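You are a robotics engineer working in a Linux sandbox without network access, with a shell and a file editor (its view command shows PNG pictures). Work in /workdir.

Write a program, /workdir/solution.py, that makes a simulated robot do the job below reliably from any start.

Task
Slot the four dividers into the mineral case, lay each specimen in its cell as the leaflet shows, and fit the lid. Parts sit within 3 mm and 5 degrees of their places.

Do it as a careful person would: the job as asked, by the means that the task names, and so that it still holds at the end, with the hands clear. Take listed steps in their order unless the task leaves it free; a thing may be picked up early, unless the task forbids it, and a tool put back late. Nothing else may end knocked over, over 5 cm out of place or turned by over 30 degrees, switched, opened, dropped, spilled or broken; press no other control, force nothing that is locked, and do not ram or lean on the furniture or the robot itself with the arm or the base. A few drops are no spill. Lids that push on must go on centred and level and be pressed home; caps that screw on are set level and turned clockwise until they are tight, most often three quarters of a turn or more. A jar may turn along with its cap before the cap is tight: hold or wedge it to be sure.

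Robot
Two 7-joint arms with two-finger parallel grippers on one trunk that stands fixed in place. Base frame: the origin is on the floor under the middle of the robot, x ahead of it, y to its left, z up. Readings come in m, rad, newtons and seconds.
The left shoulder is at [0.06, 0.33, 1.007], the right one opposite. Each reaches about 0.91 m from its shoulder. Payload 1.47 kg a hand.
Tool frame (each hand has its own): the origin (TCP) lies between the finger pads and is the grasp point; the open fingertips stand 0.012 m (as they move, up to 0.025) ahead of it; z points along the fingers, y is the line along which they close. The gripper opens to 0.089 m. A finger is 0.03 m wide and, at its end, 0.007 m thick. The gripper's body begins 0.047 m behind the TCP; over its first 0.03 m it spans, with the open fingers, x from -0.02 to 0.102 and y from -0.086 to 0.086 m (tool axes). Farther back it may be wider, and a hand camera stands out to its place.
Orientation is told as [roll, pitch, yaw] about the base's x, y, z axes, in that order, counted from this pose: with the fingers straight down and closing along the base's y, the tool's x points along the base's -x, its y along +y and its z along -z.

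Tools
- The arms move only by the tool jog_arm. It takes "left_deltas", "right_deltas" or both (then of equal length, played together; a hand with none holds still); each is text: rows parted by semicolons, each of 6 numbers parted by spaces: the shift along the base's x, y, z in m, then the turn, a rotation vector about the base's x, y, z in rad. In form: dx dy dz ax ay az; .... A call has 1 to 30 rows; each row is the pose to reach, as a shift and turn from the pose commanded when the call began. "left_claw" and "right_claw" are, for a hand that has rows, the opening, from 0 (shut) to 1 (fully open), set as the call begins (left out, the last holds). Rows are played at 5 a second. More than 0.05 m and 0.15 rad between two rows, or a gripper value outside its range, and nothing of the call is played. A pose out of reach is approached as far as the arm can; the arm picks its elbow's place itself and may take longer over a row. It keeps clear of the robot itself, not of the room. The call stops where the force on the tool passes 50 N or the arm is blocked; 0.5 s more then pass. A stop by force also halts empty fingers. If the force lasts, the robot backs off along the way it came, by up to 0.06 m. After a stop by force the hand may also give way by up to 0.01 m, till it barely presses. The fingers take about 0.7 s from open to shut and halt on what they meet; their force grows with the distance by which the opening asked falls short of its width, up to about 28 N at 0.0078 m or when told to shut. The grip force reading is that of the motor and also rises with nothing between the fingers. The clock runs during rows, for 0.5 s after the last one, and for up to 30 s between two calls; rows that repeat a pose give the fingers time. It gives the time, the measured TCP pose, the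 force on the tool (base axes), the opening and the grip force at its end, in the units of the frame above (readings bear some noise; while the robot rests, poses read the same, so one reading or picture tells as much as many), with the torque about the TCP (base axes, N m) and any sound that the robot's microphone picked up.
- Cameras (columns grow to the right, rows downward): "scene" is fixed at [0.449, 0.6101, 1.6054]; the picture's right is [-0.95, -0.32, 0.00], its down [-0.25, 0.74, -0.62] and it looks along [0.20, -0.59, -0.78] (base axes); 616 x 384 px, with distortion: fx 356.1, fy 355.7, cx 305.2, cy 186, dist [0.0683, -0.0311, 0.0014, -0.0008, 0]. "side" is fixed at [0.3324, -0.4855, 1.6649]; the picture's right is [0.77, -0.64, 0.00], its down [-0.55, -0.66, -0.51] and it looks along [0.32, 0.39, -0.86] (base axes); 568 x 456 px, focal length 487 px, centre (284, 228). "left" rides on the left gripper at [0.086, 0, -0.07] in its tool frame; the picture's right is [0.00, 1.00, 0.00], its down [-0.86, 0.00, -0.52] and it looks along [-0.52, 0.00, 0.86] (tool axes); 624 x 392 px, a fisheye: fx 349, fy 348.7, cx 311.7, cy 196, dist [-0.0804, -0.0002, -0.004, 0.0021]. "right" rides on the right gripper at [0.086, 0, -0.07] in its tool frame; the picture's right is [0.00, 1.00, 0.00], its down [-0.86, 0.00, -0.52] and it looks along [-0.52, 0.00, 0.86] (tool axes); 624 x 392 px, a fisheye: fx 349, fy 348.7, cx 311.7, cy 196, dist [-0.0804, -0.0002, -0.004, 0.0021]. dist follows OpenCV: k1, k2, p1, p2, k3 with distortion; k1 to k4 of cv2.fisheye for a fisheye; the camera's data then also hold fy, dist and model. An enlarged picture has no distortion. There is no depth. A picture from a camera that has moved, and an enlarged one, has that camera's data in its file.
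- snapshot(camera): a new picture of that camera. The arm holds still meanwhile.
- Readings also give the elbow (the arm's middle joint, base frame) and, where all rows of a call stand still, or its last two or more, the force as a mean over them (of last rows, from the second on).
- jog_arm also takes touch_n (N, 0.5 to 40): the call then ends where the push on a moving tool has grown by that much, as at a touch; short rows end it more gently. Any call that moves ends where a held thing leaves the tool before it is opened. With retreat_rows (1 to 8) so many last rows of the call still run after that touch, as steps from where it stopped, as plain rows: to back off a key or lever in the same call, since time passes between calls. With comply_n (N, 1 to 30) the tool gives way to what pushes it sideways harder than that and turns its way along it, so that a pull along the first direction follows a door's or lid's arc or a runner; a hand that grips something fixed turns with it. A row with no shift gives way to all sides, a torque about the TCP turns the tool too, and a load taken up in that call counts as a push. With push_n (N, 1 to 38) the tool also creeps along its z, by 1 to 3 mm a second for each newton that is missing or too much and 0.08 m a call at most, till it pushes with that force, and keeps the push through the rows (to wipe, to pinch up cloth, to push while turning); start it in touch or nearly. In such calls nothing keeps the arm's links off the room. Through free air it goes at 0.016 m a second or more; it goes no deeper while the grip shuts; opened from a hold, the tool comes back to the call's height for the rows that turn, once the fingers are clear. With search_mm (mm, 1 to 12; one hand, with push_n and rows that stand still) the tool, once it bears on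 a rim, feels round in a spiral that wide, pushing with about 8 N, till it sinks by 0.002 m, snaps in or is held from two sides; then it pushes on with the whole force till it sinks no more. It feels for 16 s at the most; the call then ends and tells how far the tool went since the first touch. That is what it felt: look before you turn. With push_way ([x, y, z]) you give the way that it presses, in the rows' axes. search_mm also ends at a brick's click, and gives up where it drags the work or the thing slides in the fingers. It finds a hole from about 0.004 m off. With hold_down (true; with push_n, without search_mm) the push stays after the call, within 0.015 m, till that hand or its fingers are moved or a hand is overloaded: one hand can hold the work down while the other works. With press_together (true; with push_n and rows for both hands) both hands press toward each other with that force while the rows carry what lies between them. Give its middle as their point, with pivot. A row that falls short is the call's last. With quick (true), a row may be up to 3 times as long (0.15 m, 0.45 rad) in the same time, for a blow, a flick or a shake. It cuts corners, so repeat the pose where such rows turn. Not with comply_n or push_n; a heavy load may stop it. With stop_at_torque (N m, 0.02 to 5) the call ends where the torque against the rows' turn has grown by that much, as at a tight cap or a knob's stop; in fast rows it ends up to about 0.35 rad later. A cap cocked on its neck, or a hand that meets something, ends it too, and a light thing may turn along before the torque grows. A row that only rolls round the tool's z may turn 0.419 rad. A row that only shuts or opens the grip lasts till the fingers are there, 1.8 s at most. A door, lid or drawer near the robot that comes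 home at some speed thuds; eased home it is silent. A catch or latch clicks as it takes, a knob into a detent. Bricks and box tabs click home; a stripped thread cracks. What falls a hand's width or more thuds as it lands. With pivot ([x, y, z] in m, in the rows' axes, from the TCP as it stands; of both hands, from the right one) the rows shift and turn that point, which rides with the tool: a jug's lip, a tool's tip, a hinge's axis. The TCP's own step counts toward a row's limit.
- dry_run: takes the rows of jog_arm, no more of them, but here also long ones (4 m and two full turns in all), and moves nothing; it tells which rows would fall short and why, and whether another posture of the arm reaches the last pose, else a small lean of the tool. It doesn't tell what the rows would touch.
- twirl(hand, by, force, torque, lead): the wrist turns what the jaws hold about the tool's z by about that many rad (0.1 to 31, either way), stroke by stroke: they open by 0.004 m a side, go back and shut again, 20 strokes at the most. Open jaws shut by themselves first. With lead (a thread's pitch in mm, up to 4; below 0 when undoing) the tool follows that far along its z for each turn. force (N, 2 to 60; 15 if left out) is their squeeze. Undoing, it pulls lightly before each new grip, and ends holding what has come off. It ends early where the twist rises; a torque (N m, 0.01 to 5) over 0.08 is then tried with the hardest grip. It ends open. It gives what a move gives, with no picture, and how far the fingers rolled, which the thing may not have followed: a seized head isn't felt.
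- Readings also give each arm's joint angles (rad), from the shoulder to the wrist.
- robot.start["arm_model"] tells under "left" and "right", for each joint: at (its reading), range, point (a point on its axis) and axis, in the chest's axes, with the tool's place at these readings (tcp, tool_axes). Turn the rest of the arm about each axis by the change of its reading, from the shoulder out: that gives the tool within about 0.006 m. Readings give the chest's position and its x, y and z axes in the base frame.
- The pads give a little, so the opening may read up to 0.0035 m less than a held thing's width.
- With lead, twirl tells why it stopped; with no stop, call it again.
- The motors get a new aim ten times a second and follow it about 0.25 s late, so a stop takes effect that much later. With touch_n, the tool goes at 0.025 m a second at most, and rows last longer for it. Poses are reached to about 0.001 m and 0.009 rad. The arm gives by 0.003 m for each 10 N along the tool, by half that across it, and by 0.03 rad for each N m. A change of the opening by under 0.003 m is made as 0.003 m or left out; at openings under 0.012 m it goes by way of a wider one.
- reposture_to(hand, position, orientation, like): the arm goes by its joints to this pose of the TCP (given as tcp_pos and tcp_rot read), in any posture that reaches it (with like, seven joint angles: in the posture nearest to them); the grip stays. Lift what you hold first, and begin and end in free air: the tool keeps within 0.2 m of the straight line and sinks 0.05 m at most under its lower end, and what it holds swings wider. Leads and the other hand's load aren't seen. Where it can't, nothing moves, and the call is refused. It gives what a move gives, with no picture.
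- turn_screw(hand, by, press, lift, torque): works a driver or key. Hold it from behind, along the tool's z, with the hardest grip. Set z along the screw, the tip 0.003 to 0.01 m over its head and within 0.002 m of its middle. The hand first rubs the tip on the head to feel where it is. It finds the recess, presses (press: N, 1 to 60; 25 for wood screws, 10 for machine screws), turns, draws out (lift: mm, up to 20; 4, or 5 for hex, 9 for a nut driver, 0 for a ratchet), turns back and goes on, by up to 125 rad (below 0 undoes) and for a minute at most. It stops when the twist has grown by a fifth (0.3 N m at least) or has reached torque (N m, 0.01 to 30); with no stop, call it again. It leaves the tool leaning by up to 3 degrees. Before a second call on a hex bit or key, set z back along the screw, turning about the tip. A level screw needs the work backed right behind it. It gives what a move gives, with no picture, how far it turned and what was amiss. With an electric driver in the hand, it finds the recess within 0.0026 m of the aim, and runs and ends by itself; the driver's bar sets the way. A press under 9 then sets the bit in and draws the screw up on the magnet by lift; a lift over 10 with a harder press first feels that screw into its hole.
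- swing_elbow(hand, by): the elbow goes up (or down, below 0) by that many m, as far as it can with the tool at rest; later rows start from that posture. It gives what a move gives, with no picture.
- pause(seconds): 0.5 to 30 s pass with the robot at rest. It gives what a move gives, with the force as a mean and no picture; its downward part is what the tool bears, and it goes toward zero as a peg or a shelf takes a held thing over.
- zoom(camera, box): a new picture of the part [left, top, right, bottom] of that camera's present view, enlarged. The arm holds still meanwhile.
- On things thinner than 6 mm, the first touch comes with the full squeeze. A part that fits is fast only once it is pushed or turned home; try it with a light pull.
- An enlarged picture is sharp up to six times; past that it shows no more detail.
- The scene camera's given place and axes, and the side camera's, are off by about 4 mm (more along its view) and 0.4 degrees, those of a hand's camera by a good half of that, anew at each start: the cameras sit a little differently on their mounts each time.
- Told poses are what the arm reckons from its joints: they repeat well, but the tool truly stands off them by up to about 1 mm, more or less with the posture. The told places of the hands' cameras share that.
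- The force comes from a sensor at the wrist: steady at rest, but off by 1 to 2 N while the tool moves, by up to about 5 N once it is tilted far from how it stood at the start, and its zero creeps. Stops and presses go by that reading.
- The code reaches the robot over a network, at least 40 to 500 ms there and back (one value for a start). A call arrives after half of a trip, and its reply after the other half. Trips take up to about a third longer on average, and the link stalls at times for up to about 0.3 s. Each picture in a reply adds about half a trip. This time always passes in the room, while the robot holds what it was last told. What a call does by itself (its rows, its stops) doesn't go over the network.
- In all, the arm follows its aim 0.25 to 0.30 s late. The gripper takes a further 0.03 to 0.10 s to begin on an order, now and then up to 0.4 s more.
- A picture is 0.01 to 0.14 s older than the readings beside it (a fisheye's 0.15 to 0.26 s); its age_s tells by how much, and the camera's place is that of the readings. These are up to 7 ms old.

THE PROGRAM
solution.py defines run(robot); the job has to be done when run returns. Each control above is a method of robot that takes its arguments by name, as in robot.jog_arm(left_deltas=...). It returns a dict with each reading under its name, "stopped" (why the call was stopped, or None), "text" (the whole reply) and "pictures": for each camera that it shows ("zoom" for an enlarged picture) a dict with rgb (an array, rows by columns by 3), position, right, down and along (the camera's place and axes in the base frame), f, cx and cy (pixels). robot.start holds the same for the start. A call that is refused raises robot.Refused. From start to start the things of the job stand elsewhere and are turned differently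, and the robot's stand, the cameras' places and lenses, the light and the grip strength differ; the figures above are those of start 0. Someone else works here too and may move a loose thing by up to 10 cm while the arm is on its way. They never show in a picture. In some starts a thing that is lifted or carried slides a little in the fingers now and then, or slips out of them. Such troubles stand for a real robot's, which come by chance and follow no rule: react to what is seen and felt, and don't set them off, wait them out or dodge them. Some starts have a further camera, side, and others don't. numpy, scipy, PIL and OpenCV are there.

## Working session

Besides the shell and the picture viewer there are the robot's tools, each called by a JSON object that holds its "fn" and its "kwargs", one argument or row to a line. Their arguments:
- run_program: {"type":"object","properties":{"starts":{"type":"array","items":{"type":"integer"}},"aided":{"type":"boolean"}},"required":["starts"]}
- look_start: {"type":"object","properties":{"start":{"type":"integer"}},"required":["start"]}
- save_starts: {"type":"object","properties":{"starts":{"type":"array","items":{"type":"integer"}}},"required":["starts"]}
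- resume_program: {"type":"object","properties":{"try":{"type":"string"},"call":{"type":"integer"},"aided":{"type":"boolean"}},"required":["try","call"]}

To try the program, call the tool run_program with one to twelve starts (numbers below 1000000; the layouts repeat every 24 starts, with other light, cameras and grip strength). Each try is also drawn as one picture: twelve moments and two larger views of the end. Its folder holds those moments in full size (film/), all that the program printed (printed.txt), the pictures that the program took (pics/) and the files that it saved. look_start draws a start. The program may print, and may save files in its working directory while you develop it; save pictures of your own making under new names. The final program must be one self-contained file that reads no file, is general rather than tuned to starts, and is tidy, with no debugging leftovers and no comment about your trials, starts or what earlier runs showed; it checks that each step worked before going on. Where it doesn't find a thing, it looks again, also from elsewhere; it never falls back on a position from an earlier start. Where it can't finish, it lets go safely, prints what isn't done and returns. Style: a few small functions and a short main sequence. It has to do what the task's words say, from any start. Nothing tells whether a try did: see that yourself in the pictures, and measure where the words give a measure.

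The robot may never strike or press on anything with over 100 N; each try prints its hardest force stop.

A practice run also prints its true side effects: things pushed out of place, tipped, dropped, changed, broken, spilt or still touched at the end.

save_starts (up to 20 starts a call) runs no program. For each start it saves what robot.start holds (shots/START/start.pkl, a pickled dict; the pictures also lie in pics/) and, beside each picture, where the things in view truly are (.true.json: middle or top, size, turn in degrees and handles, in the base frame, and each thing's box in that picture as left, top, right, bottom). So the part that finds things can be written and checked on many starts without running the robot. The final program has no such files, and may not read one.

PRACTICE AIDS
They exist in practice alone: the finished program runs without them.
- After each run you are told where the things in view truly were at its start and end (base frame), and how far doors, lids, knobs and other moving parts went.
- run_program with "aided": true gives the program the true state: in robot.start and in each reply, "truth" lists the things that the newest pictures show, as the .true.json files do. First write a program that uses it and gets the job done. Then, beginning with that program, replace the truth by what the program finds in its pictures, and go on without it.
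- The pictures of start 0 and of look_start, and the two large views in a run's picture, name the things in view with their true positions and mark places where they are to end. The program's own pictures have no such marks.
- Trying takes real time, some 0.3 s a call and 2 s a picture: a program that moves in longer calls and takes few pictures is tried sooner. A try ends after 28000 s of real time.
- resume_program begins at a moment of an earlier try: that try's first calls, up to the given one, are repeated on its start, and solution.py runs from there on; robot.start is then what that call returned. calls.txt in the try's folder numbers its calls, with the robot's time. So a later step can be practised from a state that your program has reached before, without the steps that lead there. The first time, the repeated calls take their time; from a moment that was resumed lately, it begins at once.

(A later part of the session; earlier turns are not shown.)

```bash
cd /workdir && grep -E "push_n" -B3 runs/030_start30/log.txt | cut -c1-520 | head -40; grep -n "50 N\|passed" runs/030_start30/log.txt | cut -c1-400; grep -B14 "^TAKE left short divider True width 23.5" -A12 runs/030_start30/log.txt | cut -c1-330
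```

```text
   c10 t634 r 41 [ 0.8325 -0.2822  0.8051] [-0.01  0.3   0.03] err [0.6 0.  0.4] [-4. -0.  6.] F [-1.1, 0.4, 0.5] w 0.0 19.6 q [ 0.1  1.1 -0.1  0.9  0.1  0.9  0. ]   
   c11 t636 r 38 [ 0.8325 -0.2822  0.7601] [-0.01  0.3   0.03] err [ 0.2 -0.3 34.7] [-4. -0.  6.] F [-0.9, 0.1, 0.5] w 0.0 19.0 q [ 0.1  1.1 -0.1  0.9  0.1  0.8  0. ] {'touch_n': 2.0} SHORT ["stopped in row 10 (right hand): the force on the tool changed by as much as was asked; the commanded pose now lies on the row's line, as far along as the tool g"]
  feel 2N left 34.7 (0s)
   c12 t643 r 93 [ 0.7852 -0.3872  0.7943] [-0.6   0.26 -0.14] err [ 41.3  -5.2 -26.7] [  1.  -6. 593.] F [-0.6, 3.6, 6.5] w 0.0 19.8 q [-0.1  1.1 -0.   0.9  0.1  0.8 -0.2] {'push_n': 6, 'push_way': [0, 0, -1]} SHORT 
--
   c22 t684 r 23 [ 0.8435 -0.313   0.8004] [-0.03  0.34  0.01] err [-0.1  0.4 -0.2] [1. 1. 3.] F [-1.0, 0.6, 1.2] w 0.0 22.9 q [ 0.   1.1 -0.   0.9  0.   0.8  0. ]   
   c23 t686 r 38 [ 0.8435 -0.313   0.7554] [-0.03  0.34  0.01] err [-0.1  0.4 44.5] [-1.  2.  2.] F [-1.4, 0.5, 1.4] w 0.0 22.4 q [ 0.   1.1 -0.   0.9  0.   0.8  0. ] {'touch_n': 2.0} SHORT ["stopped in row 3 (right hand): the force on the tool changed by as much as was asked; the commanded pose now lies on the row's line, as far along as the tool go"]
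  feel 2N left 44.5 (0s)
   c24 t692 r 66 [ 0.7929 -0.4022  0.7993] [-0.39  0.32 -0.11] err [ 23.2  -7.6 -31.2] [ -1.  -7. 343.] F [-2.4, 0.9, 5.0] w 0.0 22.8 q [-0.1  1.1  0.   1.1  0.1  0.6 -0.1] {'push_n': 6, 'push_way': [0, 0, -1]} SHORT 
--
   c56 t796 r 18 [ 0.8477 -0.2889  0.8001] [0.03 0.36 0.01] err [ 0.5 -0.3  1.4] [-4. -2. -2.] F [-0.4, -0.1, 2.8] w 0.0 22.3 q [ 0.2  1.1 -0.2  0.9  0.2  0.8 -0.1]   
   c57 t797 r 38 [ 0.8477 -0.2889  0.7551] [0.03 0.36 0.01] err [-0.1  0.  45.5] [-4.  1. -0.] F [-1.2, 0.4, 1.2] w 0.0 22.6 q [ 0.2  1.2 -0.2  0.9  0.2  0.8 -0.1] {'touch_n': 2.0} SHORT ["stopped in row 2 (right hand): the force on the tool changed by as much as was asked; the commanded pose now lies on the row's line, as far along as the tool go"]
  feel 2N left 45.5 (0s)
   c58 t804 r 58 [ 0.796  -0.3611  0.7996] [-0.29  0.35 -0.1 ] err [ 19.7  -6.5 -31.7] [  1.  -4. 273.] F [1.3, -0.5, 5.3] w 0.0 22.3 q [ 0.1  1.  -0.2  1.2  0.3  0.6 -0.2] {'push_n': 6, 'push_way': [0, 0, -1]} SHORT 
--
   c68 t845 r 23 [ 0.8465 -0.2898  0.8029] [0.22 0.36 0.05] err [-0.7 -0.2 -0.1] [ 3. -0. -7.] F [-1.3, 0.5, 1.4] w 0.0 22.1 q [ 0.1  1.1 -0.1  0.9  0.2  0.8 -0.2]   
   c69 t847 r 38 [ 0.8465 -0.2898  0.7579] [0.22 0.36 0.05] err [ 0.3  0.1 43.2] [ 3. -0. -7.] F [-1.4, 0.2, 1.2] w 0.0 23.3 q [ 0.1  1.1 -0.1  0.9  0.2  0.8 -0.2] {'touch_n': 2.0} SHORT ["stopped in row 4 (right hand): the force on the tool changed by as much as was asked; the commanded pose now lies on the row's line, as far along as the tool go"]
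  feel 2N left 43.2 (0s)
   c70 t854 r 62 [ 0.741  -0.209   0.8015] [-0.07  0.36 -0.05] err [ 24.5 -11.4 -24.5] [ -2. -13. 281.] F [6.7, -3.9, 6.2] w 0.0 22.7 q [ 0.2  0.8 -0.1  1.5  0.1  0.4 -0.1] {'push_n': 6, 'push_way': [0, 0, -1]} SHORT 
--
   c104 t964 r 33 [ 0.8366 -0.2869  0.7998] [-0.13  0.28 -0.01] err [0.3 0.3 0.1] [ 3.  2. -5.] F [-0.8, 0.7, 1.7] w 0.0 22.9 q [ 0.1  1.2 -0.1  0.8  0.1  0.9  0.2]   
   c105 t966 r 38 [ 0.8366 -0.2869  0.7548] [-0.13  0.28 -0.01] err [-0.3  0.1 41.7] [ 3.  2. -5.] F [-0.9, 0.8, 1.4] w 0.0 23.3 q [ 0.1  1.2 -0.1  0.8  0.1  0.9  0.2] {'touch_n': 2.0} SHORT ["stopped in row 5 (right hand): the force on the tool changed by as much as was asked; the commanded pose now lies on the row's line, as far along as the tool go"]
  feel 2N left 41.8 (0s)
   c106 t972 r 26 [ 0.8057 -0.3791  0.7962] [-0.13  0.28 -0.01] err [  0.9   2.2 -28.5] [ 4. -3.  0.] F [-1.3, 3.4, 6.2] w 0.0 22.6 q [ 0.   1.  -0.1  1.1  0.2  0.7 -0. ] {'push_n': 6, 'push_way': [0, 0, -1]} SHORT 
--
   c116 t1013 r 33 [ 0.8363 -0.2861  0.7999] [0.   0.29 0.02] err [ 0.2  0.2 -0.1] [-0.  3. -4.] F [-0.9, 1.0, 0.9] w 0.0 22.7 q [ 0.1  1.2 -0.   0.8  0.   0.9  0. ]   
   c117 t1015 r 38 [ 0.8363 -0.2861  0.7549] [0.   0.29 0.02] err [ 0.1  0.3 40.5] [-0.  3. -4.] F [-1.4, 0.7, 0.7] w 0.0 23.1 q [ 0.1  1.2 -0.   0.8  0.   0.9  0. ] {'touch_n': 2.0} SHORT ["stopped in row 6 (right hand): the force on the tool changed by as much as was asked; the commanded pose now lies on the row's line, as far along as the tool go"]
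  feel 2N left 40.5 (0s)
   c118 t1022 r 73 [ 0.7796 -0.392   0.7951] [-0.4   0.27 -0.09] err [ 25.4  -8.9 -27.6] [  2.   0. 394.] F [-0.9, 4.0, 5.4] w 0.0 22.9 q [-0.1  1.  -0.   1.1  0.1  0.7 -0.2] {'push_n': 6, 'push_way': [0, 0, -1]} SHORT 
--
   c140 t1096 r 22 [ 0.8351 -0.2871  0.8001] [0.09 0.3  0.02] err [ 0.1 -0.2 -0.8] [-0. -0. -0.] F [-1.0, 0.7, 1.3] w 0.0 20.7 q [ 0.   1.1  0.   0.9 -0.   0.8 -0. ]   
   c141 t1100 r 37 [ 0.8351 -0.2871  0.7551] [0.09 0.3  0.02] err [ 0.1 -0.5 23.9] [-0. -0. -0.] F [-1.0, 0.6, 1.4] w 0.0 20.5 q [ 0.   1.2  0.   0.9 -0.   0.8 -0. ] {'touch_n': 2.0} SHORT ["stopped in row 20 (right hand): the force on the tool changed by as much as was asked; the commanded pose now lies on the row's line, as far along as the tool g"]
  feel 2N left 23.9 (0s)
   c142 t1103 r 44 [ 0.7921 -0.3743  0.7788] [-0.09  0.3  -0.03] err [35.5 66.   0.5] [  4.  -3. 180.] F [-1.2, 0.3, 1.8] w 0.0 22.1 q [ 0.   1.1  0.   1.   0.   0.8 -0.1] {'push_n': 6, 'push_way': [0, 0, -1]} SHORT ['stops so far: 1, the hardest at 50 N', 'stopped in row 10 (right hand): the force on the tool passed its limit at 50 N (the readings are from after the stop); the commanded pose is now the measured on']
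--
   c152 t1142 r 35 [ 0.8336 -0.3004  0.8001] [-0.05  0.28 -0.  ] err [-0.1 -0.1 -0.1] [ 0. -1. -4.] F [-1.1, 0.7, 1.3] w 0.0 22.6 q [ 0.   1.1  0.   0.9 -0.   0.9  0.1]   ['stops so far: 1, the hardest at 50 N']
   c153 t1146 r 38 [ 0.8336 -0.3004  0.7551] [-0.05  0.28 -0.  ] err [ 0.  -0.2 24.1] [ 0. -1. -4.] F [-1.0, 0.8, 1.5] w 0.0 22.4 q [ 0.   1.2  0.   0.9 -0.   0.8  0.1] {'touch_n': 2.0} SHORT ['stops so far: 1, the hardest at 50 N', "stopped in row 21 (right hand): the force on the tool changed by as much as was asked; the commanded pose now lies on the row's line, as far along as the tool g"]
  feel 2N left 24.1 (0s)
   c154 t1153 r 104 [ 0.7565 -0.3945  0.7794] [-0.73  0.22 -0.18] err [ 40.2 -21.7 -11.9] [  1.  -7. 682.] F [-0.2, 4.1, 6.7] w 0.0 23.8 q [-0.1  1.   0.   1.2  0.   0.7 -0.1] {'push_n': 6, 'push_way': [0, 0, -1]} SHORT ['stops so far: 1, the hardest at 50 N']
180:   c142 t1103 r 44 [ 0.7921 -0.3743  0.7788] [-0.09  0.3  -0.03] err [35.5 66.   0.5] [  4.  -3. 180.] F [-1.2, 0.3, 1.8] w 0.0 22.1 q [ 0.   1.1  0.   1.   0.   0.8 -0.1] {'push_n': 6, 'push_way': [0, 0, -1]} SHORT ['stops so far: 1, the hardest at 50 N', 'stopped in row 10 (right hand): the force on the tool passed its limit at 50 N (the readings are from after the stop); the commanded pose 
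181:   c143 t1105 r 10 [ 0.8283 -0.3069  0.8289] [0.09 0.3  0.03] err [ 0.  -1.   0.4] [ 3. -4.  1.] F [-1.1, 0.7, 1.2] w 0.0 20.4 q [ 0.   1.   0.   1.   0.   0.8 -0.1]   ['stops so far: 1, the hardest at 50 N']
183:   c144 t1110 r 18 [ 0.7827 -0.234   0.882 ] [ 0.81  0.47 -0.28] err [-0.4 -0.5  0.7] [ 5. -1.  5.] F [-1.3, 0.7, 0.5] w 0.0888 0.1 q [ 0.3  0.7 -0.1  1.4 -0.5  0.6 -0.3]   ['stops so far: 1, the hardest at 50 N']
185:   c146 t1116 r 22 [ 0.82   -0.3485  0.9018] [-0.14  0.3   0.19] err [-0.  -0.6 -0.1] [ 3. -4. -1.] F [-1.1, 0.6, 0.9] w 0.0888 0.0 q [-0.1  0.9  0.1  0.9  0.2  1.  -0. ]   ['stops so far: 1, the hardest at 50 N']
187:   c149 t1124 r 34 [ 0.7556 -0.337   0.8913] [-2.31  0.19 -0.06] err [-0.3 -1.1  0.3] [-1.  0.  0.] F [-1.4, 0.9, 0.9] w 0.0888 0.0 q [ 0.3  0.8 -0.5  1.3  0.3  1.   2.2]   ['stops so far: 1, the hardest at 50 N']
193:   c152 t1142 r 35 [ 0.8336 -0.3004  0.8001] [-0.05  0.28 -0.  ] err [-0.1 -0.1 -0.1] [ 0. -1. -4.] F [-1.1, 0.7, 1.3] w 0.0 22.6 q [ 0.   1.1  0.   0.9 -0.   0.9  0.1]   ['stops so far: 1, the hardest at 50 N']
194:   c153 t1146 r 38 [ 0.8336 -0.3004  0.7551] [-0.05  0.28 -0.  ] err [ 0.  -0.2 24.1] [ 0. -1. -4.] F [-1.0, 0.8, 1.5] w 0.0 22.4 q [ 0.   1.2  0.   0.9 -0.   0.8  0.1] {'touch_n': 2.0} SHORT ['stops so far: 1, the hardest at 50 N', "stopped in row 21 (right hand): the force on the tool changed by as much as was asked; the commanded pose now lies on the row's line, as far along as the tool g"]
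196:   c154 t1153 r 104 [ 0.7565 -0.3945  0.7794] [-0.73  0.22 -0.18] err [ 40.2 -21.7 -11.9] [  1.  -7. 682.] F [-0.2, 4.1, 6.7] w 0.0 23.8 q [-0.1  1.   0.   1.2  0.   0.7 -0.1] {'push_n': 6, 'push_way': [0, 0, -1]} SHORT ['stops so far: 1, the hardest at 50 N']
197:   c155 t1156 r 10 [ 0.7967 -0.4162  0.8175] [-0.05  0.29  0.  ] err [-1.2 -1.9 -3.9] [-3.  6. -1.] F [-1.4, 0.9, 0.6] w 0.0 22.9 q [-0.1  0.9  0.   1.2  0.   0.7 -0.1]   ['stops so far: 1, the hardest at 50 N']
199:   c156 t1160 r 16 [ 0.8105 -0.2757  0.8874] [ 0.49  0.29 -0.36] err [-0.2 -0.3 -0.3] [1. 0. 2.] F [-1.3, 0.7, 0.8] w 0.0888 0.0 q [ 0.2  1.  -0.1  0.9 -0.4  1.1 -0.2]   ['stops so far: 1, the hardest at 50 N']
201:   c158 t1166 r 24 [ 0.8079 -0.4082  0.8958] [-0.6   0.27  0.19] err [ 0.  -0.   0.1] [ 0. -1.  4.] F [-0.9, 0.7, 1.0] w 0.0888 0.1 q [-0.2  0.9  0.   0.9  0.2  1.1  0.3]   ['stops so far: 1, the hardest at 50 N']
203:   c161 t1174 r 33 [ 0.7343 -0.3299  0.8859] [-2.45  0.25 -0.35] err [ 0.4 -0.2 -0. ] [2. 3. 5.] F [-1.1, 0.7, 1.0] w 0.0888 0.0 q [ 0.6  0.7 -0.7  1.5  0.1  0.8  2.5]   ['stops so far: 1, the hardest at 50 N']
209:   c163 t1186 r 19 [ 0.8037 -0.3608  0.822 ] [-1.87  0.17  0.19] err [-0.1  0.4  0.1] [ 1. -1. -1.] F [-1.3, 1.2, 1.0] w 0.0384 0.1 q [-0.   1.1 -0.2  0.8  0.4  1.1  1.6]   ['stops so far: 1, the hardest at 50 N']
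212:   c165 t1187 r 2 [ 0.8064 -0.3587  0.813 ] [-1.87  0.17  0.19] err [ 0.1 -0.1  0.1] [ 1. -2. -1.] F [-1.3, 1.0, 1.1] w 0.0384 0.0 q [-0.   1.1 -0.2  0.8  0.4  1.1  1.6]   ['stops so far: 1, the hardest at 50 N']
213:   c166 t1191 r 15 [ 0.813  -0.3511  0.7743] [-1.87  0.17  0.19] err [-0.   0.4  0. ] [ 2. -2. -1.] F [-1.3, 1.2, 1.0] w 0.0384 0.1 q [-0.   1.2 -0.2  0.7  0.4  1.1  1.6] {'touch_n': 3.0}  ['stops so far: 1, the hardest at 50 N']
215:   c167 t1192 r 2 [ 0.813  -0.351   0.7743] [-1.87  0.17  0.19] err [-0.1  0.3 -0.1] [ 1. -1. -1.] F [-1.2, 1.2, 1.1] w 0.0235 27.7 q [-0.   1.2 -0.2  0.7  0.4  1.1  1.6]   ['stops so far: 1, the hardest at 50 N']
218:   c168 t1199 r 70 [ 0.5126 -0.0912  0.8276] [-3.14  0.28  0.  ] err [ 204.8 -177.7    6.2] [-664. -171. 2771.] F [-1.5, 0.4, 0.7] w 0.0 23.1 q [0.  0.6 0.1 1.6 0.1 0.7 0.2]  SHORT ['stops so far: 1, the hardest at 50 N', 'stopped in row 29 (right hand): the held thing left the tool; the commanded pose is now the measured one']
220:   c170 t1208 r 34 [ 0.5808 -0.2338  0.9083] [-2.3   0.29 -0.31] err [-0.5  0.2  0.2] [ 1. -0. -0.] F [-0.9, 0.5, 1.1] w 0.0888 0.1 q [ 0.8  0.2 -0.5  2.1 -0.4  0.7  2.9]   ['stops so far: 1, the hardest at 50 N']
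222:   c172 t1215 r 28 [ 0.6986 -0.2925  0.9138] [-0.87 -0.08  0.08] err [-0.3 -0.1 -0.1] [ 2. -2. -1.] F [-1.3, 0.8, 1.3] w 0.0888 0.1 q [ 0.1  0.7 -0.1  1.2  0.2  1.3  0.8]   ['stops so far: 1, the hardest at 50 N']
224:   c175 t1223 r 31 [ 0.673  -0.1795  0.9138] [ 1.1   0.04 -0.13] err [-0.  -0.   0.1] [ 0. -2. -0.] F [-1.1, 0.3, 1.0] w 0.0888 0.0 q [ 0.2  0.6  0.2  1.4 -0.2  1.2 -0.7]   ['stops so far: 1, the hardest at 50 N']
230:   c177 t1233 r 25 [ 0.7074 -0.2603  0.8376] [-0.46  0.15  0.01] err [ 0.2 -0.2  0.3] [-3. -0.  3.] F [-1.0, 0.5, 1.0] w 0.0395 0.1 q [ 0.2  0.6 -0.1  1.6  0.1  0.8  0.5]   ['stops so far: 1, the hardest at 50 N']
233:   c179 t1234 r 2 [ 0.709  -0.2601  0.8284] [-0.46  0.15  0.  ] err [0.4 0.2 0.1] [-1.  5.  4.] F [-1.5, 0.6, 1.5] w 0.0395 0.0 q [ 0.2  0.7 -0.1  1.6  0.1  0.8  0.5]   ['stops so far: 1, the hardest at 50 N']
234:   c180 t1238 r 15 [ 0.7151 -0.2599  0.7888] [-0.46  0.15  0.  ] err [ 0.1  0.1 -0.2] [ 2.  0. -1.] F [-1.4, 0.8, 1.4] w 0.0395 0.1 q [ 0.2  0.7 -0.1  1.5  0.1  0.7  0.5] {'touch_n': 3.0}  ['stops so far: 1, the hardest at 50 N']
236:   c181 t1239 r 2 [ 0.7151 -0.2599  0.7888] [-0.46  0.15  0.01] err [ 0.1  0.1 -0.2] [ 1.  0. -0.] F [-1.4, 0.8, 1.4] w 0.0241 28.2 q [ 0.2  0.7 -0.1  1.5  0.1  0.7  0.5]   ['stops so far: 1, the hardest at 50 N']
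238:   c182 t1244 r 21 [ 0.6892 -0.0126  0.8826] [ 0.   -0.    0.79] err [-0.4  0.2 -0.2] [ 4. -2. -0.] F [-1.2, 0.8, 1.1] w 0.0241 28.2 q [-0.   0.8  0.4  1.4  0.6  0.9 -0.1]   ['stops so far: 1, the hardest at 50 N']
241:   c183 t1254 l 27 [0.6175 0.0828 0.9528] [ 0.06  0.17 -0.78] err [-0.3 -0.3 -0.2] [6. 0. 2.] F [-0.2, 0.2, -0.5] w 0.0196 0.1 q [ 0.1  0.3  0.1  1.9  1.   0.8 -0.4]   ['stops so far: 1, the hardest at 50 N']
242:   c184 t1255 l 4 [0.6265 0.041  0.9107] [ 0.06  0.17 -0.78] err [ 0.  -0.8 -0.1] [-2. -0.  1.] F [0.0, 0.2, -0.2] w 0.0196 0.1 q [ 0.2  0.4  0.1  1.8  1.   0.7 -0.4]   ['stops so far: 1, the hardest at 50 N']
243:   c185 t1259 l 15 [0.6325 0.0131 0.8827] [ 0.06  0.17 -0.78] err [-0.1  0.3  0.1] [-2. -0.  1.] F [-0.2, 0.4, -0.1] w 0.0196 0.1 q [ 0.2  0.5  0.2  1.8  1.1  0.7 -0.4] {'touch_n': 3.0}  ['stops so far: 1, the hardest at 50 N']
245:   c186 t1260 l 2 [0.6324 0.0132 0.8827] [ 0.06  0.17 -0.78] err [ 0.1  0.5 -0.7] [-3.  2.  3.] F [0.1, 1.3, -0.2] w 0.0039 25.6 q [ 0.2  0.5  0.2  1.8  1.1  0.7 -0.4]   ['stops so far: 1, the hardest at 50 N']
246:   c187 t1261 r 2 [ 0.6891 -0.0125  0.8825] [ 0.   -0.    0.79] err [-0.  -0.4  0.4] [ 3. -2. -0.] F [-1.4, -0.4, 2.8] w 0.0241 27.6 q [-0.   0.8  0.4  1.4  0.6  0.9 -0.1]   ['stops so far: 1, the hardest at 50 N']
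247:   c188 t1263 r 2 [ 0.6891 -0.0126  0.8826] [ 0.   -0.    0.79] err [-0.2 -0.1 -0.1] [ 2. -1. -0.] F [-0.9, 0.7, 1.3] w 0.0395 0.0 q [-0.   0.8  0.4  1.4  0.6  0.9 -0.1]   ['stops so far: 1, the hardest at 50 N']
248:   c189 t1267 r 19 [ 0.6892 -0.0835  0.9532] [ 0.   -0.    0.79] err [ 0.7 -0.1  0.1] [ 2. -1. -0.] F [-1.1, 1.0, 1.6] w 0.0395 0.0 q [-0.1  0.7  0.4  1.4  0.6  1.1 -0.1]   ['stops so far: 1, the hardest at 50 N']
251:   c190 t1274 r 26 [ 0.48 -0.71  1.03] [-0.7  0.   0. ] err [-0.1 -0.3 -0.4] [ 3. -3. -2.] F [-1.4, 0.4, 1.1] w 0.0395 0.1 q [-0.6  0.3 -0.1  1.5  0.   1.4 -0.1]   ['stops so far: 1, the hardest at 50 N']
252:   c191 t1277 l 13 [0.6715 0.0901 0.8332] [0.   0.15 0.  ] err [-0.  -0.4 -0.2] [ 4.  0. -1.] F [-0.1, 0.2, 0.2] w 0.0039 25.5 q [ 0.6  0.7 -0.3  1.5  0.2  0.8  0.3]   ['stops so far: 1, the hardest at 50 N']
258:   c194 t1281 l 8 [0.5533 0.1891 0.8332] [0.   0.15 0.  ] err [ 0.  -0.5  0.1] [0. 0. 0.] F [0.0, 0.0, -0.3] w 0.0039 26.1 q [ 0.7  0.3 -0.4  2.2  0.1  0.6  0.2]   ['stops so far: 1, the hardest at 50 N']
259:   c195 t1282 l 2 [0.5533 0.1891 0.8212] [0.   0.15 0.  ] err [-0.1  0.  -0.3] [0. 0. 0.] F [-0.2, 0.2, 0.0] w 0.0039 25.5 q [ 0.7  0.3 -0.4  2.2  0.1  0.5  0.2]   ['stops so far: 1, the hardest at 50 N']
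260:   c197 t1291 l 39 [0.5533 0.1891 0.7745] [0.   0.15 0.  ] err [-0.1 -0.2  3.2] [-0. -0.  0.] F [-0.4, 0.3, 0.1] w 0.0039 25.8 q [ 0.6  0.4 -0.3  2.2  0.2  0.4  0.2] {'touch_n': 2.0} SHORT ['stops so far: 1, the hardest at 50 N', "stopped in row 8 (left hand): the force on the tool changed by as much as was asked; the commanded pose now lies on the row's line, as far along as the tool got"]
< truncated lines 77-78 >
...0.2 q [ 0.7  0.3 -0.4  2.2  0.1  0.5  0.2]   ['stops so far: 1, the hardest at 50 N']
266:   c200 t1302 l 25 [0.5537 0.2542 0.9079] [ 1.52  0.04 -0.11] err [-0.2 -0.4 -0. ] [ 0. -2. -4.] F [-0.1, 0.1, -0.1] w 0.0888 0.0 q [ 0.7  0.1 -0.6  2.1  0.2  0.9  1.5]   ['stops so far: 1, the hardest at 50 N']
268:   c203 t1310 l 31 [0.6104 0.1515 0.9088] [-0.45 -0.06  0.1 ] err [-0.3  0.2  0.1] [-0. -1. -0.] F [-0.3, 0.2, -0.3] w 0.0888 0.1 q [ 0.6  0.5 -0.3  1.5  0.1  1.2 -0.2]   ['stops so far: 1, the hardest at 50 N']
270:   c206 t1318 l 33 [0.5008 0.1556 0.9067] [-2.67  0.08  0.08] err [-0.1 -0.4 -0.1] [-0. -4.  5.] F [0.0, 0.2, -0.2] w 0.0888 0.1 q [ 0.4  0.1  0.   2.2 -0.1  0.9 -2.2]   ['stops so far: 1, the hardest at 50 N']
275:   c208 t1325 l 21 [0.6682 0.0195 0.9046] [-1.44  0.08 -0.08] err [ 0.1  0.2 -0.5] [-0.  1. -1.] F [-0.3, 0.2, -0.1] w 0.0888 0.0 q [ 0.5  0.7 -0.1  1.2  0.1  1.1 -1. ]   ['stops so far: 1, the hardest at 50 N']
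277:   c210 t1331 l 26 [0.7013 0.083  0.9046] [ 0.27  0.14 -0.09] err [ 0.4  0.4 -0.2] [ 0. -2. -2.] F [-0.2, -0.1, 0.1] w 0.0888 0.0 q [ 0.6  0.7 -0.4  1.3  0.4  1.   0.4]   ['stops so far: 1, the hardest at 50 N']
279:   c212 t1338 l 29 [0.6255 0.054  0.9011] [1.91 0.22 0.31] err [ 0.4  0.4 -0.1] [-0.  3.  1.] F [0.0, 0.0, 0.2] w 0.0888 0.0 q [ 1.2  0.8 -1.   1.5  0.3  1.1  2.3]   ['stops so far: 1, the hardest at 50 N']
285:   c215 t1352 l 32 [0.5484 0.189  0.8287] [0.   0.11 0.01] err [ 0.2  0.5 -0.1] [-2. -2. -1.] F [-0.4, 0.2, 0.1] w 0.0157 0.0 q [ 0.9  0.3 -0.6  2.2  0.2  0.6  0.1]   ['stops so far: 1, the hardest at 50 N']
288:   c217 t1354 l 2 [0.5494 0.1889 0.8189] [0.   0.11 0.01] err [-0.3  0.5  0. ] [-2. -2. -1.] F [-0.3, -0.2, 0.1] w 0.0157 0.0 q [ 0.9  0.3 -0.6  2.2  0.3  0.6  0.1]   ['stops so far: 1, the hardest at 50 N']
289:   c218 t1357 l 15 [0.5537 0.1891 0.7791] [0.   0.11 0.01] err [ 0.4 -0.2 -0.3] [-2. -2. -1.] F [-0.2, 0.3, 0.1] w 0.0157 0.0 q [ 0.8  0.4 -0.5  2.2  0.4  0.5  0. ] {'touch_n': 3.0}  ['stops so far: 1, the hardest at 50 N']
291:   c219 t1359 l 2 [0.5538 0.1891 0.779 ] [0.   0.11 0.01] err [ 0.3 -0.2 -0.1] [-2. -2. -1.] F [-0.2, 0.3, 0.2] w 0.0039 26.2 q [ 0.8  0.4 -0.5  2.2  0.4  0.5  0. ]   ['stops so far: 1, the hardest at 50 N']
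294:   c220 t1362 l 9 [0.6616 0.0922 0.8333] [-0.02  0.11 -0.  ] err [-0.1 -0.3  0.3] [3. 3. 2.] F [0.0, -0.1, 0.0] w 0.0039 26.2 q [ 0.7  0.7 -0.5  1.5  0.3  0.9  0.2]   ['stops so far: 1, the hardest at 50 N']
298:   c223 t1369 r 26 [ 0.6363 -0.1034  1.0168] [-1.86 -0.03  0.32] err [-0.  -0.3 -0.1] [ 0. -3. -1.] F [-1.8, 0.6, 1.3] w 0.0888 0.1 q [0.1 0.5 0.2 1.3 0.2 1.3 2.1]   ['stops so far: 1, the hardest at 50 N']
304:   c225 t1372 l 2 [0.6628 0.0929 0.8209] [-0.02  0.11 -0.  ] err [-0.2 -0.  -0.1] [ 3. -0.  2.] F [-0.3, 0.1, -0.5] w 0.0039 25.8 q [ 0.7  0.7 -0.5  1.5  0.4  0.9  0.2]   ['stops so far: 1, the hardest at 50 N']
305:   c226 t1374 l 32 [0.6628 0.0929 0.7834] [-0.02  0.11 -0.  ] err [-0.  -0.  33.4] [ 3. -0.  2.] F [-0.1, 0.1, -0.2] w 0.0039 26.2 q [ 0.7  0.8 -0.5  1.5  0.4  0.9  0.2] {'touch_n': 2.0} SHORT ['stops so far: 1, the hardest at 50 N', "stopped in row 5 (left hand): the force on the tool changed by as much as was asked; the commanded pose now lies on the row's line, as far along as the tool got"
307:   c227 t1375 l 2 [0.6632 0.0929 0.8209] [-0.02  0.11 -0.  ] err [-0.4 -0.  -0.2] [ 3. -0.  2.] F [-0.2, 0.2, -0.3] w 0.0039 26.0 q [ 0.7  0.7 -0.5  1.5  0.4  0.9  0.2]   ['stops so far: 1, the hardest at 50 N']
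308:   c228 t1376 l 32 [0.6632 0.0929 0.7834] [-0.02  0.11 -0.  ] err [-0.4  0.1 33.4] [ 3. -2.  2.] F [-0.7, 0.2, 0.3] w 0.0039 26.2 q [ 0.7  0.8 -0.5  1.5  0.4  0.9  0.2] {'touch_n': 2.0} SHORT ['stops so far: 1, the hardest at 50 N', "stopped in row 5 (left hand): the force on the tool changed by as much as was asked; the commanded pose now lies on the row's line, as far along as the tool got"]
310:   c229 t1378 l 2 [0.6634 0.0929 0.8209] [-0.02  0.11 -0.  ] err [ 0.4 -0.6 -0.2] [-4. -2.  3.] F [-0.2, -0.1, -0.4] w 0.0039 26.1 q [ 0.7  0.7 -0.5  1.5  0.4  0.9  0.2]   ['stops so far: 1, the hardest at 50 N']
311:   c230 t1379 l 32 [0.6634 0.0929 0.7834] [-0.02  0.11 -0.  ] err [ 0.4 -0.3 33.9] [-3. -4.  3.] F [-0.1, -0.1, 0.4] w 0.0039 25.8 q [ 0.7  0.7 -0.5  1.5  0.4  0.9  0.2] {'touch_n': 2.0} SHORT ['stops so far: 1, the hardest at 50 N', "stopped in row 4 (left hand): the force on the tool changed by as much as was asked; the commanded pose now lies on the row's line, as far along as the tool got"
313:   c231 t1380 l 2 [0.6635 0.0927 0.8209] [-0.02  0.11 -0.  ] err [-0.2  0.1  0.2] [-5.  5. -6.] F [-0.2, 0.0, -0.3] w 0.0039 25.2 q [ 0.7  0.7 -0.5  1.5  0.4  0.9  0.1]   ['stops so far: 1, the hardest at 50 N']
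314:   c232 t1382 l 32 [0.6635 0.0927 0.7834] [-0.02  0.11 -0.  ] err [-0.2  0.1 34.1] [-5.  5. -6.] F [-0.2, -0.2, -0.3] w 0.0039 26.0 q [ 0.7  0.8 -0.5  1.5  0.4  0.9  0.1] {'touch_n': 2.0} SHORT ['stops so far: 1, the hardest at 50 N', "stopped in row 5 (left hand): the force on the tool changed by as much as was asked; the commanded pose now lies on the row's line, as far along as the tool got
316:   c233 t1383 l 2 [0.663  0.0922 0.8209] [-0.02  0.11 -0.  ] err [ 0.1 -0.2  0.6] [ 0.  1. -0.] F [0.0, -0.5, -0.2] w 0.0039 25.7 q [ 0.7  0.7 -0.5  1.5  0.4  0.9  0.2]   ['stops so far: 1, the hardest at 50 N']
317:   c234 t1385 l 32 [0.663  0.0922 0.7834] [-0.02  0.11 -0.  ] err [ 0.  -0.2 33.3] [ 0.  1. -0.] F [-0.8, 0.2, 0.4] w 0.0039 25.7 q [ 0.7  0.8 -0.5  1.5  0.4  0.9  0.2] {'touch_n': 2.0} SHORT ['stops so far: 1, the hardest at 50 N', "stopped in row 5 (left hand): the force on the tool changed by as much as was asked; the commanded pose now lies on the row's line, as far along as the tool got"]
319:   c235 t1386 l 2 [0.6636 0.0926 0.8209] [-0.02  0.11 -0.  ] err [ 0.2 -0.1  1. ] [ 0.  1. -0.] F [-0.1, 0.2, -0.4] w 0.0039 25.5 q [ 0.7  0.7 -0.5  1.5  0.4  0.9  0.2]   ['stops so far: 1, the hardest at 50 N']
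320:   c236 t1388 l 32 [0.6636 0.0926 0.7834] [-0.02  0.11 -0.  ] err [ 0.4 -0.4 34.3] [ 0. -0. -0.] F [-0.2, 0.0, 0.2] w 0.0039 25.6 q [ 0.7  0.8 -0.5  1.5  0.4  0.9  0.2] {'touch_n': 2.0} SHORT ['stops so far: 1, the hardest at 50 N', "stopped in row 5 (left hand): the force on the tool changed by as much as was asked; the commanded pose now lies on the row's line, as far along as the tool got"]
323:   c237 t1394 r 25 [ 0.48 -0.71  1.03] [-0.7  0.   0. ] err [0. 0. 0.] [ 0.  0. -2.] F [-1.5, 0.4, 1.2] w 0.0888 0.0 q [-0.6  0.3 -0.2  1.5  0.1  1.4 -0.1]   ['stops so far: 1, the hardest at 50 N']
324:   c238 t1395 l 3 [0.6628 0.0929 0.8329] [-0.02  0.11 -0.  ] err [-0.2  0.2  0.4] [ 0.  1. -0.] F [-0.3, 0.0, -0.3] w 0.0039 25.4 q [ 0.7  0.7 -0.5  1.5  0.3  0.9  0.2]   ['stops so far: 1, the hardest at 50 N']
328:   c241 t1402 r 26 [ 0.628  -0.1029  1.0167] [-1.7   0.08  0.3 ] err [ 0.  -0.2  0.3] [ 3. -4.  2.] F [-1.3, 0.6, 1.1] w 0.0888 0.0 q [0.1 0.3 0.2 1.5 0.2 1.1 1.9]   ['stops so far: 1, the hardest at 50 N']
334:   c243 t1405 l 2 [0.6634 0.0928 0.8209] [-0.03  0.11 -0.  ] err [-0.2  0.2 -0.1] [ 0. -1.  1.] F [-0.1, -0.1, -0.4] w 0.0039 26.1 q [ 0.7  0.7 -0.5  1.5  0.3  0.9  0.2]   ['stops so far: 1, the hardest at 50 N']
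335:   c244 t1407 l 32 [0.6634 0.0928 0.7834] [-0.03  0.11 -0.  ] err [-0.3  0.2 33. ] [ 0. -1.  1.] F [0.0, -0.3, -0.4] w 0.0039 25.4 q [ 0.7  0.7 -0.5  1.5  0.4  0.9  0.2] {'touch_n': 2.0} SHORT ['stops so far: 1, the hardest at 50 N', "stopped in row 6 (left hand): the force on the tool changed by as much as was asked; the commanded pose now lies on the row's line, as far along as the tool got"
337:   c245 t1408 l 2 [0.6635 0.0932 0.8209] [-0.03  0.11 -0.  ] err [ 0.2 -0.1  0.6] [ 0. -1.  1.] F [0.0, -0.3, -0.3] w 0.0039 25.8 q [ 0.7  0.7 -0.5  1.5  0.3  0.9  0.2]   ['stops so far: 1, the hardest at 50 N']
338:   c246 t1410 l 32 [0.6635 0.0932 0.7834] [-0.03  0.11 -0.  ] err [-0.1  0.4 33.6] [ 0. -1.  1.] F [-0.6, 0.3, 0.2] w 0.0039 25.5 q [ 0.7  0.7 -0.5  1.5  0.3  0.9  0.2] {'touch_n': 2.0} SHORT ['stops so far: 1, the hardest at 50 N', "stopped in row 6 (left hand): the force on the tool changed by as much as was asked; the commanded pose now lies on the row's line, as far along as the tool got"]
340:   c247 t1411 l 2 [0.664  0.0929 0.8209] [-0.03  0.11 -0.  ] err [-0.2 -0.   0.3] [ 0. -2.  1.] F [-0.3, -0.1, -0.7] w 0.0039 26.1 q [ 0.7  0.7 -0.5  1.5  0.3  0.9  0.2]   ['stops so far: 1, the hardest at 50 N']
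341:   c248 t1413 l 32 [0.664  0.0929 0.7834] [-0.03  0.11 -0.  ] err [-0.2 -0.4 33.5] [ 0. -2.  1.] F [-0.5, 0.1, 0.0] w 0.0039 26.2 q [ 0.7  0.7 -0.4  1.5  0.3  0.9  0.2] {'touch_n': 2.0} SHORT ['stops so far: 1, the hardest at 50 N', "stopped in row 5 (left hand): the force on the tool changed by as much as was asked; the commanded pose now lies on the row's line, as far along as the tool got"]
343:   c249 t1414 l 2 [0.6628 0.093  0.8209] [-0.03  0.11 -0.  ] err [0.1 0.3 0. ] [ 0. -2.  1.] F [-0.1, -0.4, -0.3] w 0.0039 26.0 q [ 0.7  0.7 -0.5  1.5  0.3  0.9  0.2]   ['stops so far: 1, the hardest at 50 N']
344:   c250 t1421 l 32 [0.6628 0.093  0.7834] [-0.03  0.11 -0.  ] err [ 0.4 -0.2  3.3] [ 0. -2. -1.] F [0.0, -0.6, 0.7] w 0.0039 26.0 q [ 0.7  0.8 -0.4  1.5  0.4  0.8  0.2] {'touch_n': 2.0} SHORT ['stops so far: 1, the hardest at 50 N', "stopped in row 30 (left hand): the force on the tool changed by as much as was asked; the commanded pose now lies on the row's line, as far along as the tool go"]
346:   c251 t1422 l 10 [0.6628 0.093  0.7784] [-0.03  0.11 -0.  ] err [ 0.5 -0.3  8.3] [ 0. -2.  1.] F [-0.4, -0.5, 0.4] w 0.0039 26.3 q [ 0.7  0.8 -0.4  1.5  0.4  0.8  0.2] {'touch_n': 6.0} SHORT ['stops so far: 1, the hardest at 50 N', "stopped in row 6 (left hand): the force on the tool changed by as much as was asked; the commanded pose now lies on the row's line, as far along as the tool got"
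348:   c252 t1424 l 2 [0.663  0.0929 0.7861] [-0.03  0.11 -0.  ] err [ 0.4 -0.1  0.6] [ 0. -1.  1.] F [-0.4, -0.3, 0.3] w 0.016 0.0 q [ 0.7  0.8 -0.4  1.5  0.4  0.8  0.2]   ['stops so far: 1, the hardest at 50 N']
349:   c253 t1426 l 10 [0.6577 0.093  0.836 ] [-0.03  0.11 -0.  ] err [0.1 0.3 0.5] [ 0. -1.  1.] F [-0.2, 0.1, 0.0] w 0.016 0.1 q [ 0.7  0.7 -0.4  1.5  0.3  0.9  0.2]   ['stops so far: 1, the hardest at 50 N']
351:   c254 t1433 r 25 [ 0.48 -0.71  1.03] [-0.7  0.   0. ] err [-0.5 -0.4  0. ] [6. 0. 0.] F [-1.4, 0.6, 0.8] w 0.0888 0.0 q [-0.5  0.3 -0.2  1.5  0.1  1.4 -0.1]   ['stops so far: 1, the hardest at 50 N']
352:   c255 t1439 l 27 [0.6716 0.157  0.9163] [ 1.63 -0.06 -0.1 ] err [0.2 0.5 0.4] [-0. -2. -1.] F [-0.2, -0.3, -0.1] w 0.0888 0.0 q [ 0.7  0.8 -0.7  1.3  0.6  1.4  1.6]   ['stops so far: 1, the hardest at 50 N']
354:   c258 t1447 l 32 [0.7005 0.0662 0.9238] [-0.51  0.05  0.01] err [ 0.2 -0.  -0.3] [ 2.  6. -0.] F [-0.4, -0.2, -0.3] w 0.0888 0.0 q [ 0.6  0.9 -0.3  0.9  0.2  1.4 -0.2]   ['stops so far: 1, the hardest at 50 N']
356:   c261 t1455 l 32 [0.6102 0.0602 0.9164] [-2.72  0.07  0.09] err [-0.1 -0.2  0.3] [ 1. -4. -2.] F [-0.2, 0.0, -0.2] w 0.0888 0.1 q [ 0.5  0.5 -0.   1.5 -0.1  1.1 -2.2]   ['stops so far: 1, the hardest at 50 N']
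366:   c266 t1468 l 47 [0.48 0.71 1.03] [0.7 0.  0. ] err [-0.4  0.   0. ] [ 2. -2. -1.] F [-0.3, -0.2, -0.2] w 0.0888 0.0 q [-0.1  0.4 -0.8  1.5  0.3  1.4 -0.2]   ['stops so far: 1, the hardest at 50 N']
   c159 look 48 meas_leftshor
   c161 t1174 r 33 [ 0.7343 -0.3299  0.8859] [-2.45  0.25 -0.35] err [ 0.4 -0.2 -0. ] [2. 3. 5.] F [-1.1, 0.7, 1.0] w 0.0888 0.0 q [ 0.6  0.7 -0.7  1.5  0.1  0.8  2.5]   ['stops so far: 1, the hardest at 50 N']
   c162 look 49 meas_leftshor
  best left short divider [ 839.9 -273.4  747.4] yaw 69.3 tilt 88.7 support 0.81 d [30.5 77.8  0.2] [108.5 141.4  -7. ] (0s)
  best left short divider [ 839.9 -273.3  747.4] yaw 74.4 tilt 91.3 support 0.80 d [0. 0. 0.] [ 0. -0.  0.] (0s)
MEASURE left short divider True [ 839.9 -273.3  747.4] yaw 74.4 tilt 91.3 TRUE [0.841, -0.274, 0.748] yaw -18.0 tilt 82  (2s)
ROUTE left short divider right REST [ 0.596 -0.091  0.749] cost 11.3 w 24.0+14.6 take [-1.87  0.17  0.19] hold [-3.14  0.28  0.  ] (5s)
   c163 t1186 r 19 [ 0.8037 -0.3608  0.822 ] [-1.87  0.17  0.19] err [-0.1  0.4  0.1] [ 1. -1. -1.] F [-1.3, 1.2, 1.0] w 0.0384 0.1 q [-0.   1.1 -0.2  0.8  0.4  1.1  1.6]   ['stops so far: 1, the hardest at 50 N']
   c164 look 50 take_leftshor
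  refine left short divider [ 841.  -273.2  748. ] yaw 74.5 tilt 91.3 support 0.70 d [1.1 0.2 0.6] [-0.1  0.  -0. ] (0s)
   c165 t1187 r 2 [ 0.8064 -0.3587  0.813 ] [-1.87  0.17  0.19] err [ 0.1 -0.1  0.1] [ 1. -2. -1.] F [-1.3, 1.0, 1.1] w 0.0384 0.0 q [-0.   1.1 -0.2  0.8  0.4  1.1  1.6]   ['stops so far: 1, the hardest at 50 N']
   c166 t1191 r 15 [ 0.813  -0.3511  0.7743] [-1.87  0.17  0.19] err [-0.   0.4  0. ] [ 2. -2. -1.] F [-1.3, 1.2, 1.0] w 0.0384 0.1 q [-0.   1.2 -0.2  0.7  0.4  1.1  1.6] {'touch_n': 3.0}  ['stops so far: 1, the hardest at 50 N']
  feel 3N left 0.4 (0s)
   c167 t1192 r 2 [ 0.813  -0.351   0.7743] [-1.87  0.17  0.19] err [-0.1  0.3 -0.1] [ 1. -1. -1.] F [-1.2, 1.2, 1.1] w 0.0235 27.7 q [-0.   1.2 -0.2  0.7  0.4  1.1  1.6]   ['stops so far: 1, the hardest at 50 N']
TAKE left short divider True width 23.5 (24.0) (0s)
  aim off [ 0. -0.  0.] gap 2.6 (1s)
   c168 t1199 r 70 [ 0.5126 -0.0912  0.8276] [-3.14  0.28  0.  ] err [ 204.8 -177.7    6.2] [-664. -171. 2771.] F [-1.5, 0.4, 0.7] w 0.0 23.1 q [0.  0.6 0.1 1.6 0.1 0.7 0.2]  SHORT ['stops so far: 1, the hardest at 50 N', 'stopped in row 29 (right hand): the held thing left the tool; the commanded pose is now the measured one']
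CARRY left short divider off [ 19.6 332.9   0. ] mm [-94.3  34.5   8.1] deg (1s)
   c170 t1208 r 34 [ 0.5808 -0.2338  0.9083] [-2.3   0.29 -0.31] err [-0.5  0.2  0.2] [ 1. -0. -0.] F [-0.9, 0.5, 1.1] w 0.0888 0.1 q [ 0.8  0.2 -0.5  2.1 -0.4  0.7  2.9]   ['stops so far: 1, the hardest at 50 N']
   c171 look 51 meas_leftshor
   c172 t1215 r 28 [ 0.6986 -0.2925  0.9138] [-0.87 -0.08  0.08] err [-0.3 -0.1 -0.1] [ 2. -2. -1.] F [-1.3, 0.8, 1.3] w 0.0888 0.1 q [ 0.1  0.7 -0.1  1.2  0.2  1.3  0.8]   ['stops so far: 1, the hardest at 50 N']
   c173 look 52 meas_leftshor
   c175 t1223 r 31 [ 0.673  -0.1795  0.9138] [ 1.1   0.04 -0.13] err [-0.  -0.   0.1] [ 0. -2. -0.] F [-1.1, 0.3, 1.0] w 0.0888 0.0 q [ 0.2  0.6  0.2  1.4 -0.2  1.2 -0.7]   ['stops so far: 1, the hardest at 50 N']
   c176 look 53 meas_leftshor
  best left short divider [ 670.7 -236.7  763.5] yaw 162.0 tilt 96.4 support 0.73 d [14.2  6.1 -5. ] [ 2.5 18.1 -8.5] (0s)
  best left short divider [ 670.8 -236.6  763.4] yaw 146.5 tilt 85.9 support 0.80 d [ 0.2  0.2 -0.2] [-2.   1.  -0.3] (0s)
MEASURE left short divider True [ 670.8 -236.6  763.4] yaw 146.5 tilt 85.9 TRUE [0.671, -0.237, 0.763] yaw 63.0 tilt 87  (2s)
```

```bash
cd /workdir && awk '/^MEASURE case True \[663.7/{f=1} f' runs/030_start30/log.txt | grep -E "^(SIGHT|MEASURE|  refine|  best|  aim|  feel)" | cut -c1-170 | head -40; awk '/^TAKE left short divider True width 3.9/{f=1} f' runs/030_start30/log.txt | grep -E "^(SIGHT|MEASURE|  refine|  best|  aim|  feel|PUT)" | cut -c1-170 | head -8
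```

```text
MEASURE case True [663.7  58.1 748. ] yaw -1.4 tilt 0.0 TRUE [0.663, 0.058, 0.767] yaw -1.0 tilt 0  (1s)
  refine left short divider [557.  189.3 760.6] yaw -179.8 tilt 0.3 support 1.00 d [-0.  -0.1  0.1] [-0.  0.  0.] (0s)
  feel 3N left 0.5 (0s)
  aim off [-0.  0. -0.] gap 3.8 (1s)
  refine case [664.1  58.9 748.1] yaw -1.4 tilt 0.0 support 0.86 d [0.4 0.8 0.1] [ 0. -0. -0.] (0s)
  refine case [664.4  58.1 748.6] yaw -1.4 tilt 0.0 support 0.86 d [ 0.2 -0.8  0.6] [ 0. -0.  0.] (0s)
  best left short divider [663.4  92.3 815.9] yaw 178.7 tilt 0.2 support 0.89 d [-1.4 -0.4  0.7] [ 0.  -0.2 -0. ] (0s)
SIGHT left short divider True [663.4  92.3 815.9] yaw 178.7 tilt 0.2 TRUE [0.664, 0.092, 0.815] yaw 89.0 tilt 0 (1s)
  aim off [0. 0. 0.] gap 3.5 (1s)
  feel 2N left 33.4 (0s)
  feel 2N left 33.4 (0s)
  feel 2N left 33.9 (0s)
  feel 2N left 34.1 (0s)
  feel 2N left 33.3 (0s)
  feel 2N left 34.3 (0s)
  aim off [0. 0. 0.] gap 3.5 (1s)
  refine case [664.9  58.8 748. ] yaw -1.5 tilt 0.0 support 0.86 d [ 0.8 -0.1 -0. ] [ 0.  -0.  -0.1] (0s)
  refine case [665.1  58.5 748. ] yaw -1.5 tilt 0.1 support 0.86 d [ 0.2 -0.3  0. ] [ 0.1 -0.   0. ] (0s)
  best left short divider [665.   93.3 815.6] yaw 178.6 tilt 0.0 support 0.88 d [-0.5  0.3  0.3] [-0.  -0.1  0.1] (0s)
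SIGHT left short divider True [665.   93.3 815.6] yaw 178.6 tilt 0.0 TRUE [0.665, 0.093, 0.814] yaw 89.0 tilt 0 (1s)
  aim off [ 0.  0. -0.] gap 3.4 (1s)
  feel 2N left 33.0 (0s)
  feel 2N left 33.6 (0s)
  feel 2N left 33.5 (0s)
  feel 2N left 3.4 (0s)
  feel 6N left 8.4 (0s)
  refine case [665.1  58.6 748. ] yaw -1.5 tilt 0.0 support 0.87 d [ 0.2 -0.2 -0. ] [0. 0. 0.] (0s)
  best left short divider [666.   93.3 767.9] yaw 178.6 tilt 1.0 support 0.77 d [ 0.1  0.7 -1. ] [ 1.   0.3 -0. ] (0s)
  best left short divider [666.   93.3 767.9] yaw 178.6 tilt 1.0 support 0.77 d [ 0.1 -0.  -0. ] [-0. -0.  0.] (0s)
MEASURE left short divider True [666.   93.3 767.9] yaw 178.6 tilt 1.0 TRUE [0.666, 0.092, 0.768] yaw 88.0 tilt 0 off [-0.  -0.6 -0.6] mm [-1.  -0.2  0.1] deg (2s)
  aim off [-0.  0.  0.] gap 3.2 (1s)
  refine case [676.4  58.4 748.3] yaw -1.4 tilt 0.0 support 0.27 d [1.2 2.3 0.3] [ 0.  -0.  -1.5] (0s)
SIGHT left short divider False [675.1  89.8 814.8] yaw -179.9 tilt 0.2 TRUE [0.675, 0.09, 0.815] yaw 90.0 tilt 0 (0s)
  aim off [-0. -0. -0.] gap 3.2 (1s)
  feel 2N left 3.2 (0s)
PUTDOWN (1s)
  best left short divider [557.1 189.4 760.4] yaw -179.8 tilt 0.2 support 0.84 d [0.2 0.4 0.9] [-0.   0.1  0. ] (0s)
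  best left short divider [557.1 189.4 760.5] yaw -179.9 tilt 0.3 support 0.79 d [ 0.  -0.   0.1] [ 0.1 -0.1 -0. ] (0s)
```

```bash
cd /workdir && for r in runs/022* runs/024*; do echo $r $(awk '/^SIGHT .*divider True/{if(n)printf "%d ",c; c=0;n=1} /^  feel 2N left (2[0-9]|3[0-9])/{c++} /^INSTALL right short/{printf "%d ",c; exit}' $r/log.txt); done
```

```text
runs/022_start12 0 6 2 1 2
runs/022_start13 1 6 0 0 0
runs/022_start14 0 6 6 6 6 3 2
runs/022_start15 6 0 0 0 0
runs/022_start17 0 0 0 0
runs/022_start18 0 0 0 0
runs/022_start19 6 3 1 2 1
runs/022_start20 0 0 0 0
runs/024_start28 4 0 6 6 6 6 6 5 1
runs/024_start29 0 3 6 6 5 4
runs/024_start30 1
runs/024_start31 1 6 2 0 0
runs/024_start32 6 6 6
runs/024_start33 1 5 0 0
runs/024_start34 0 0 0
runs/024_start64 0
```

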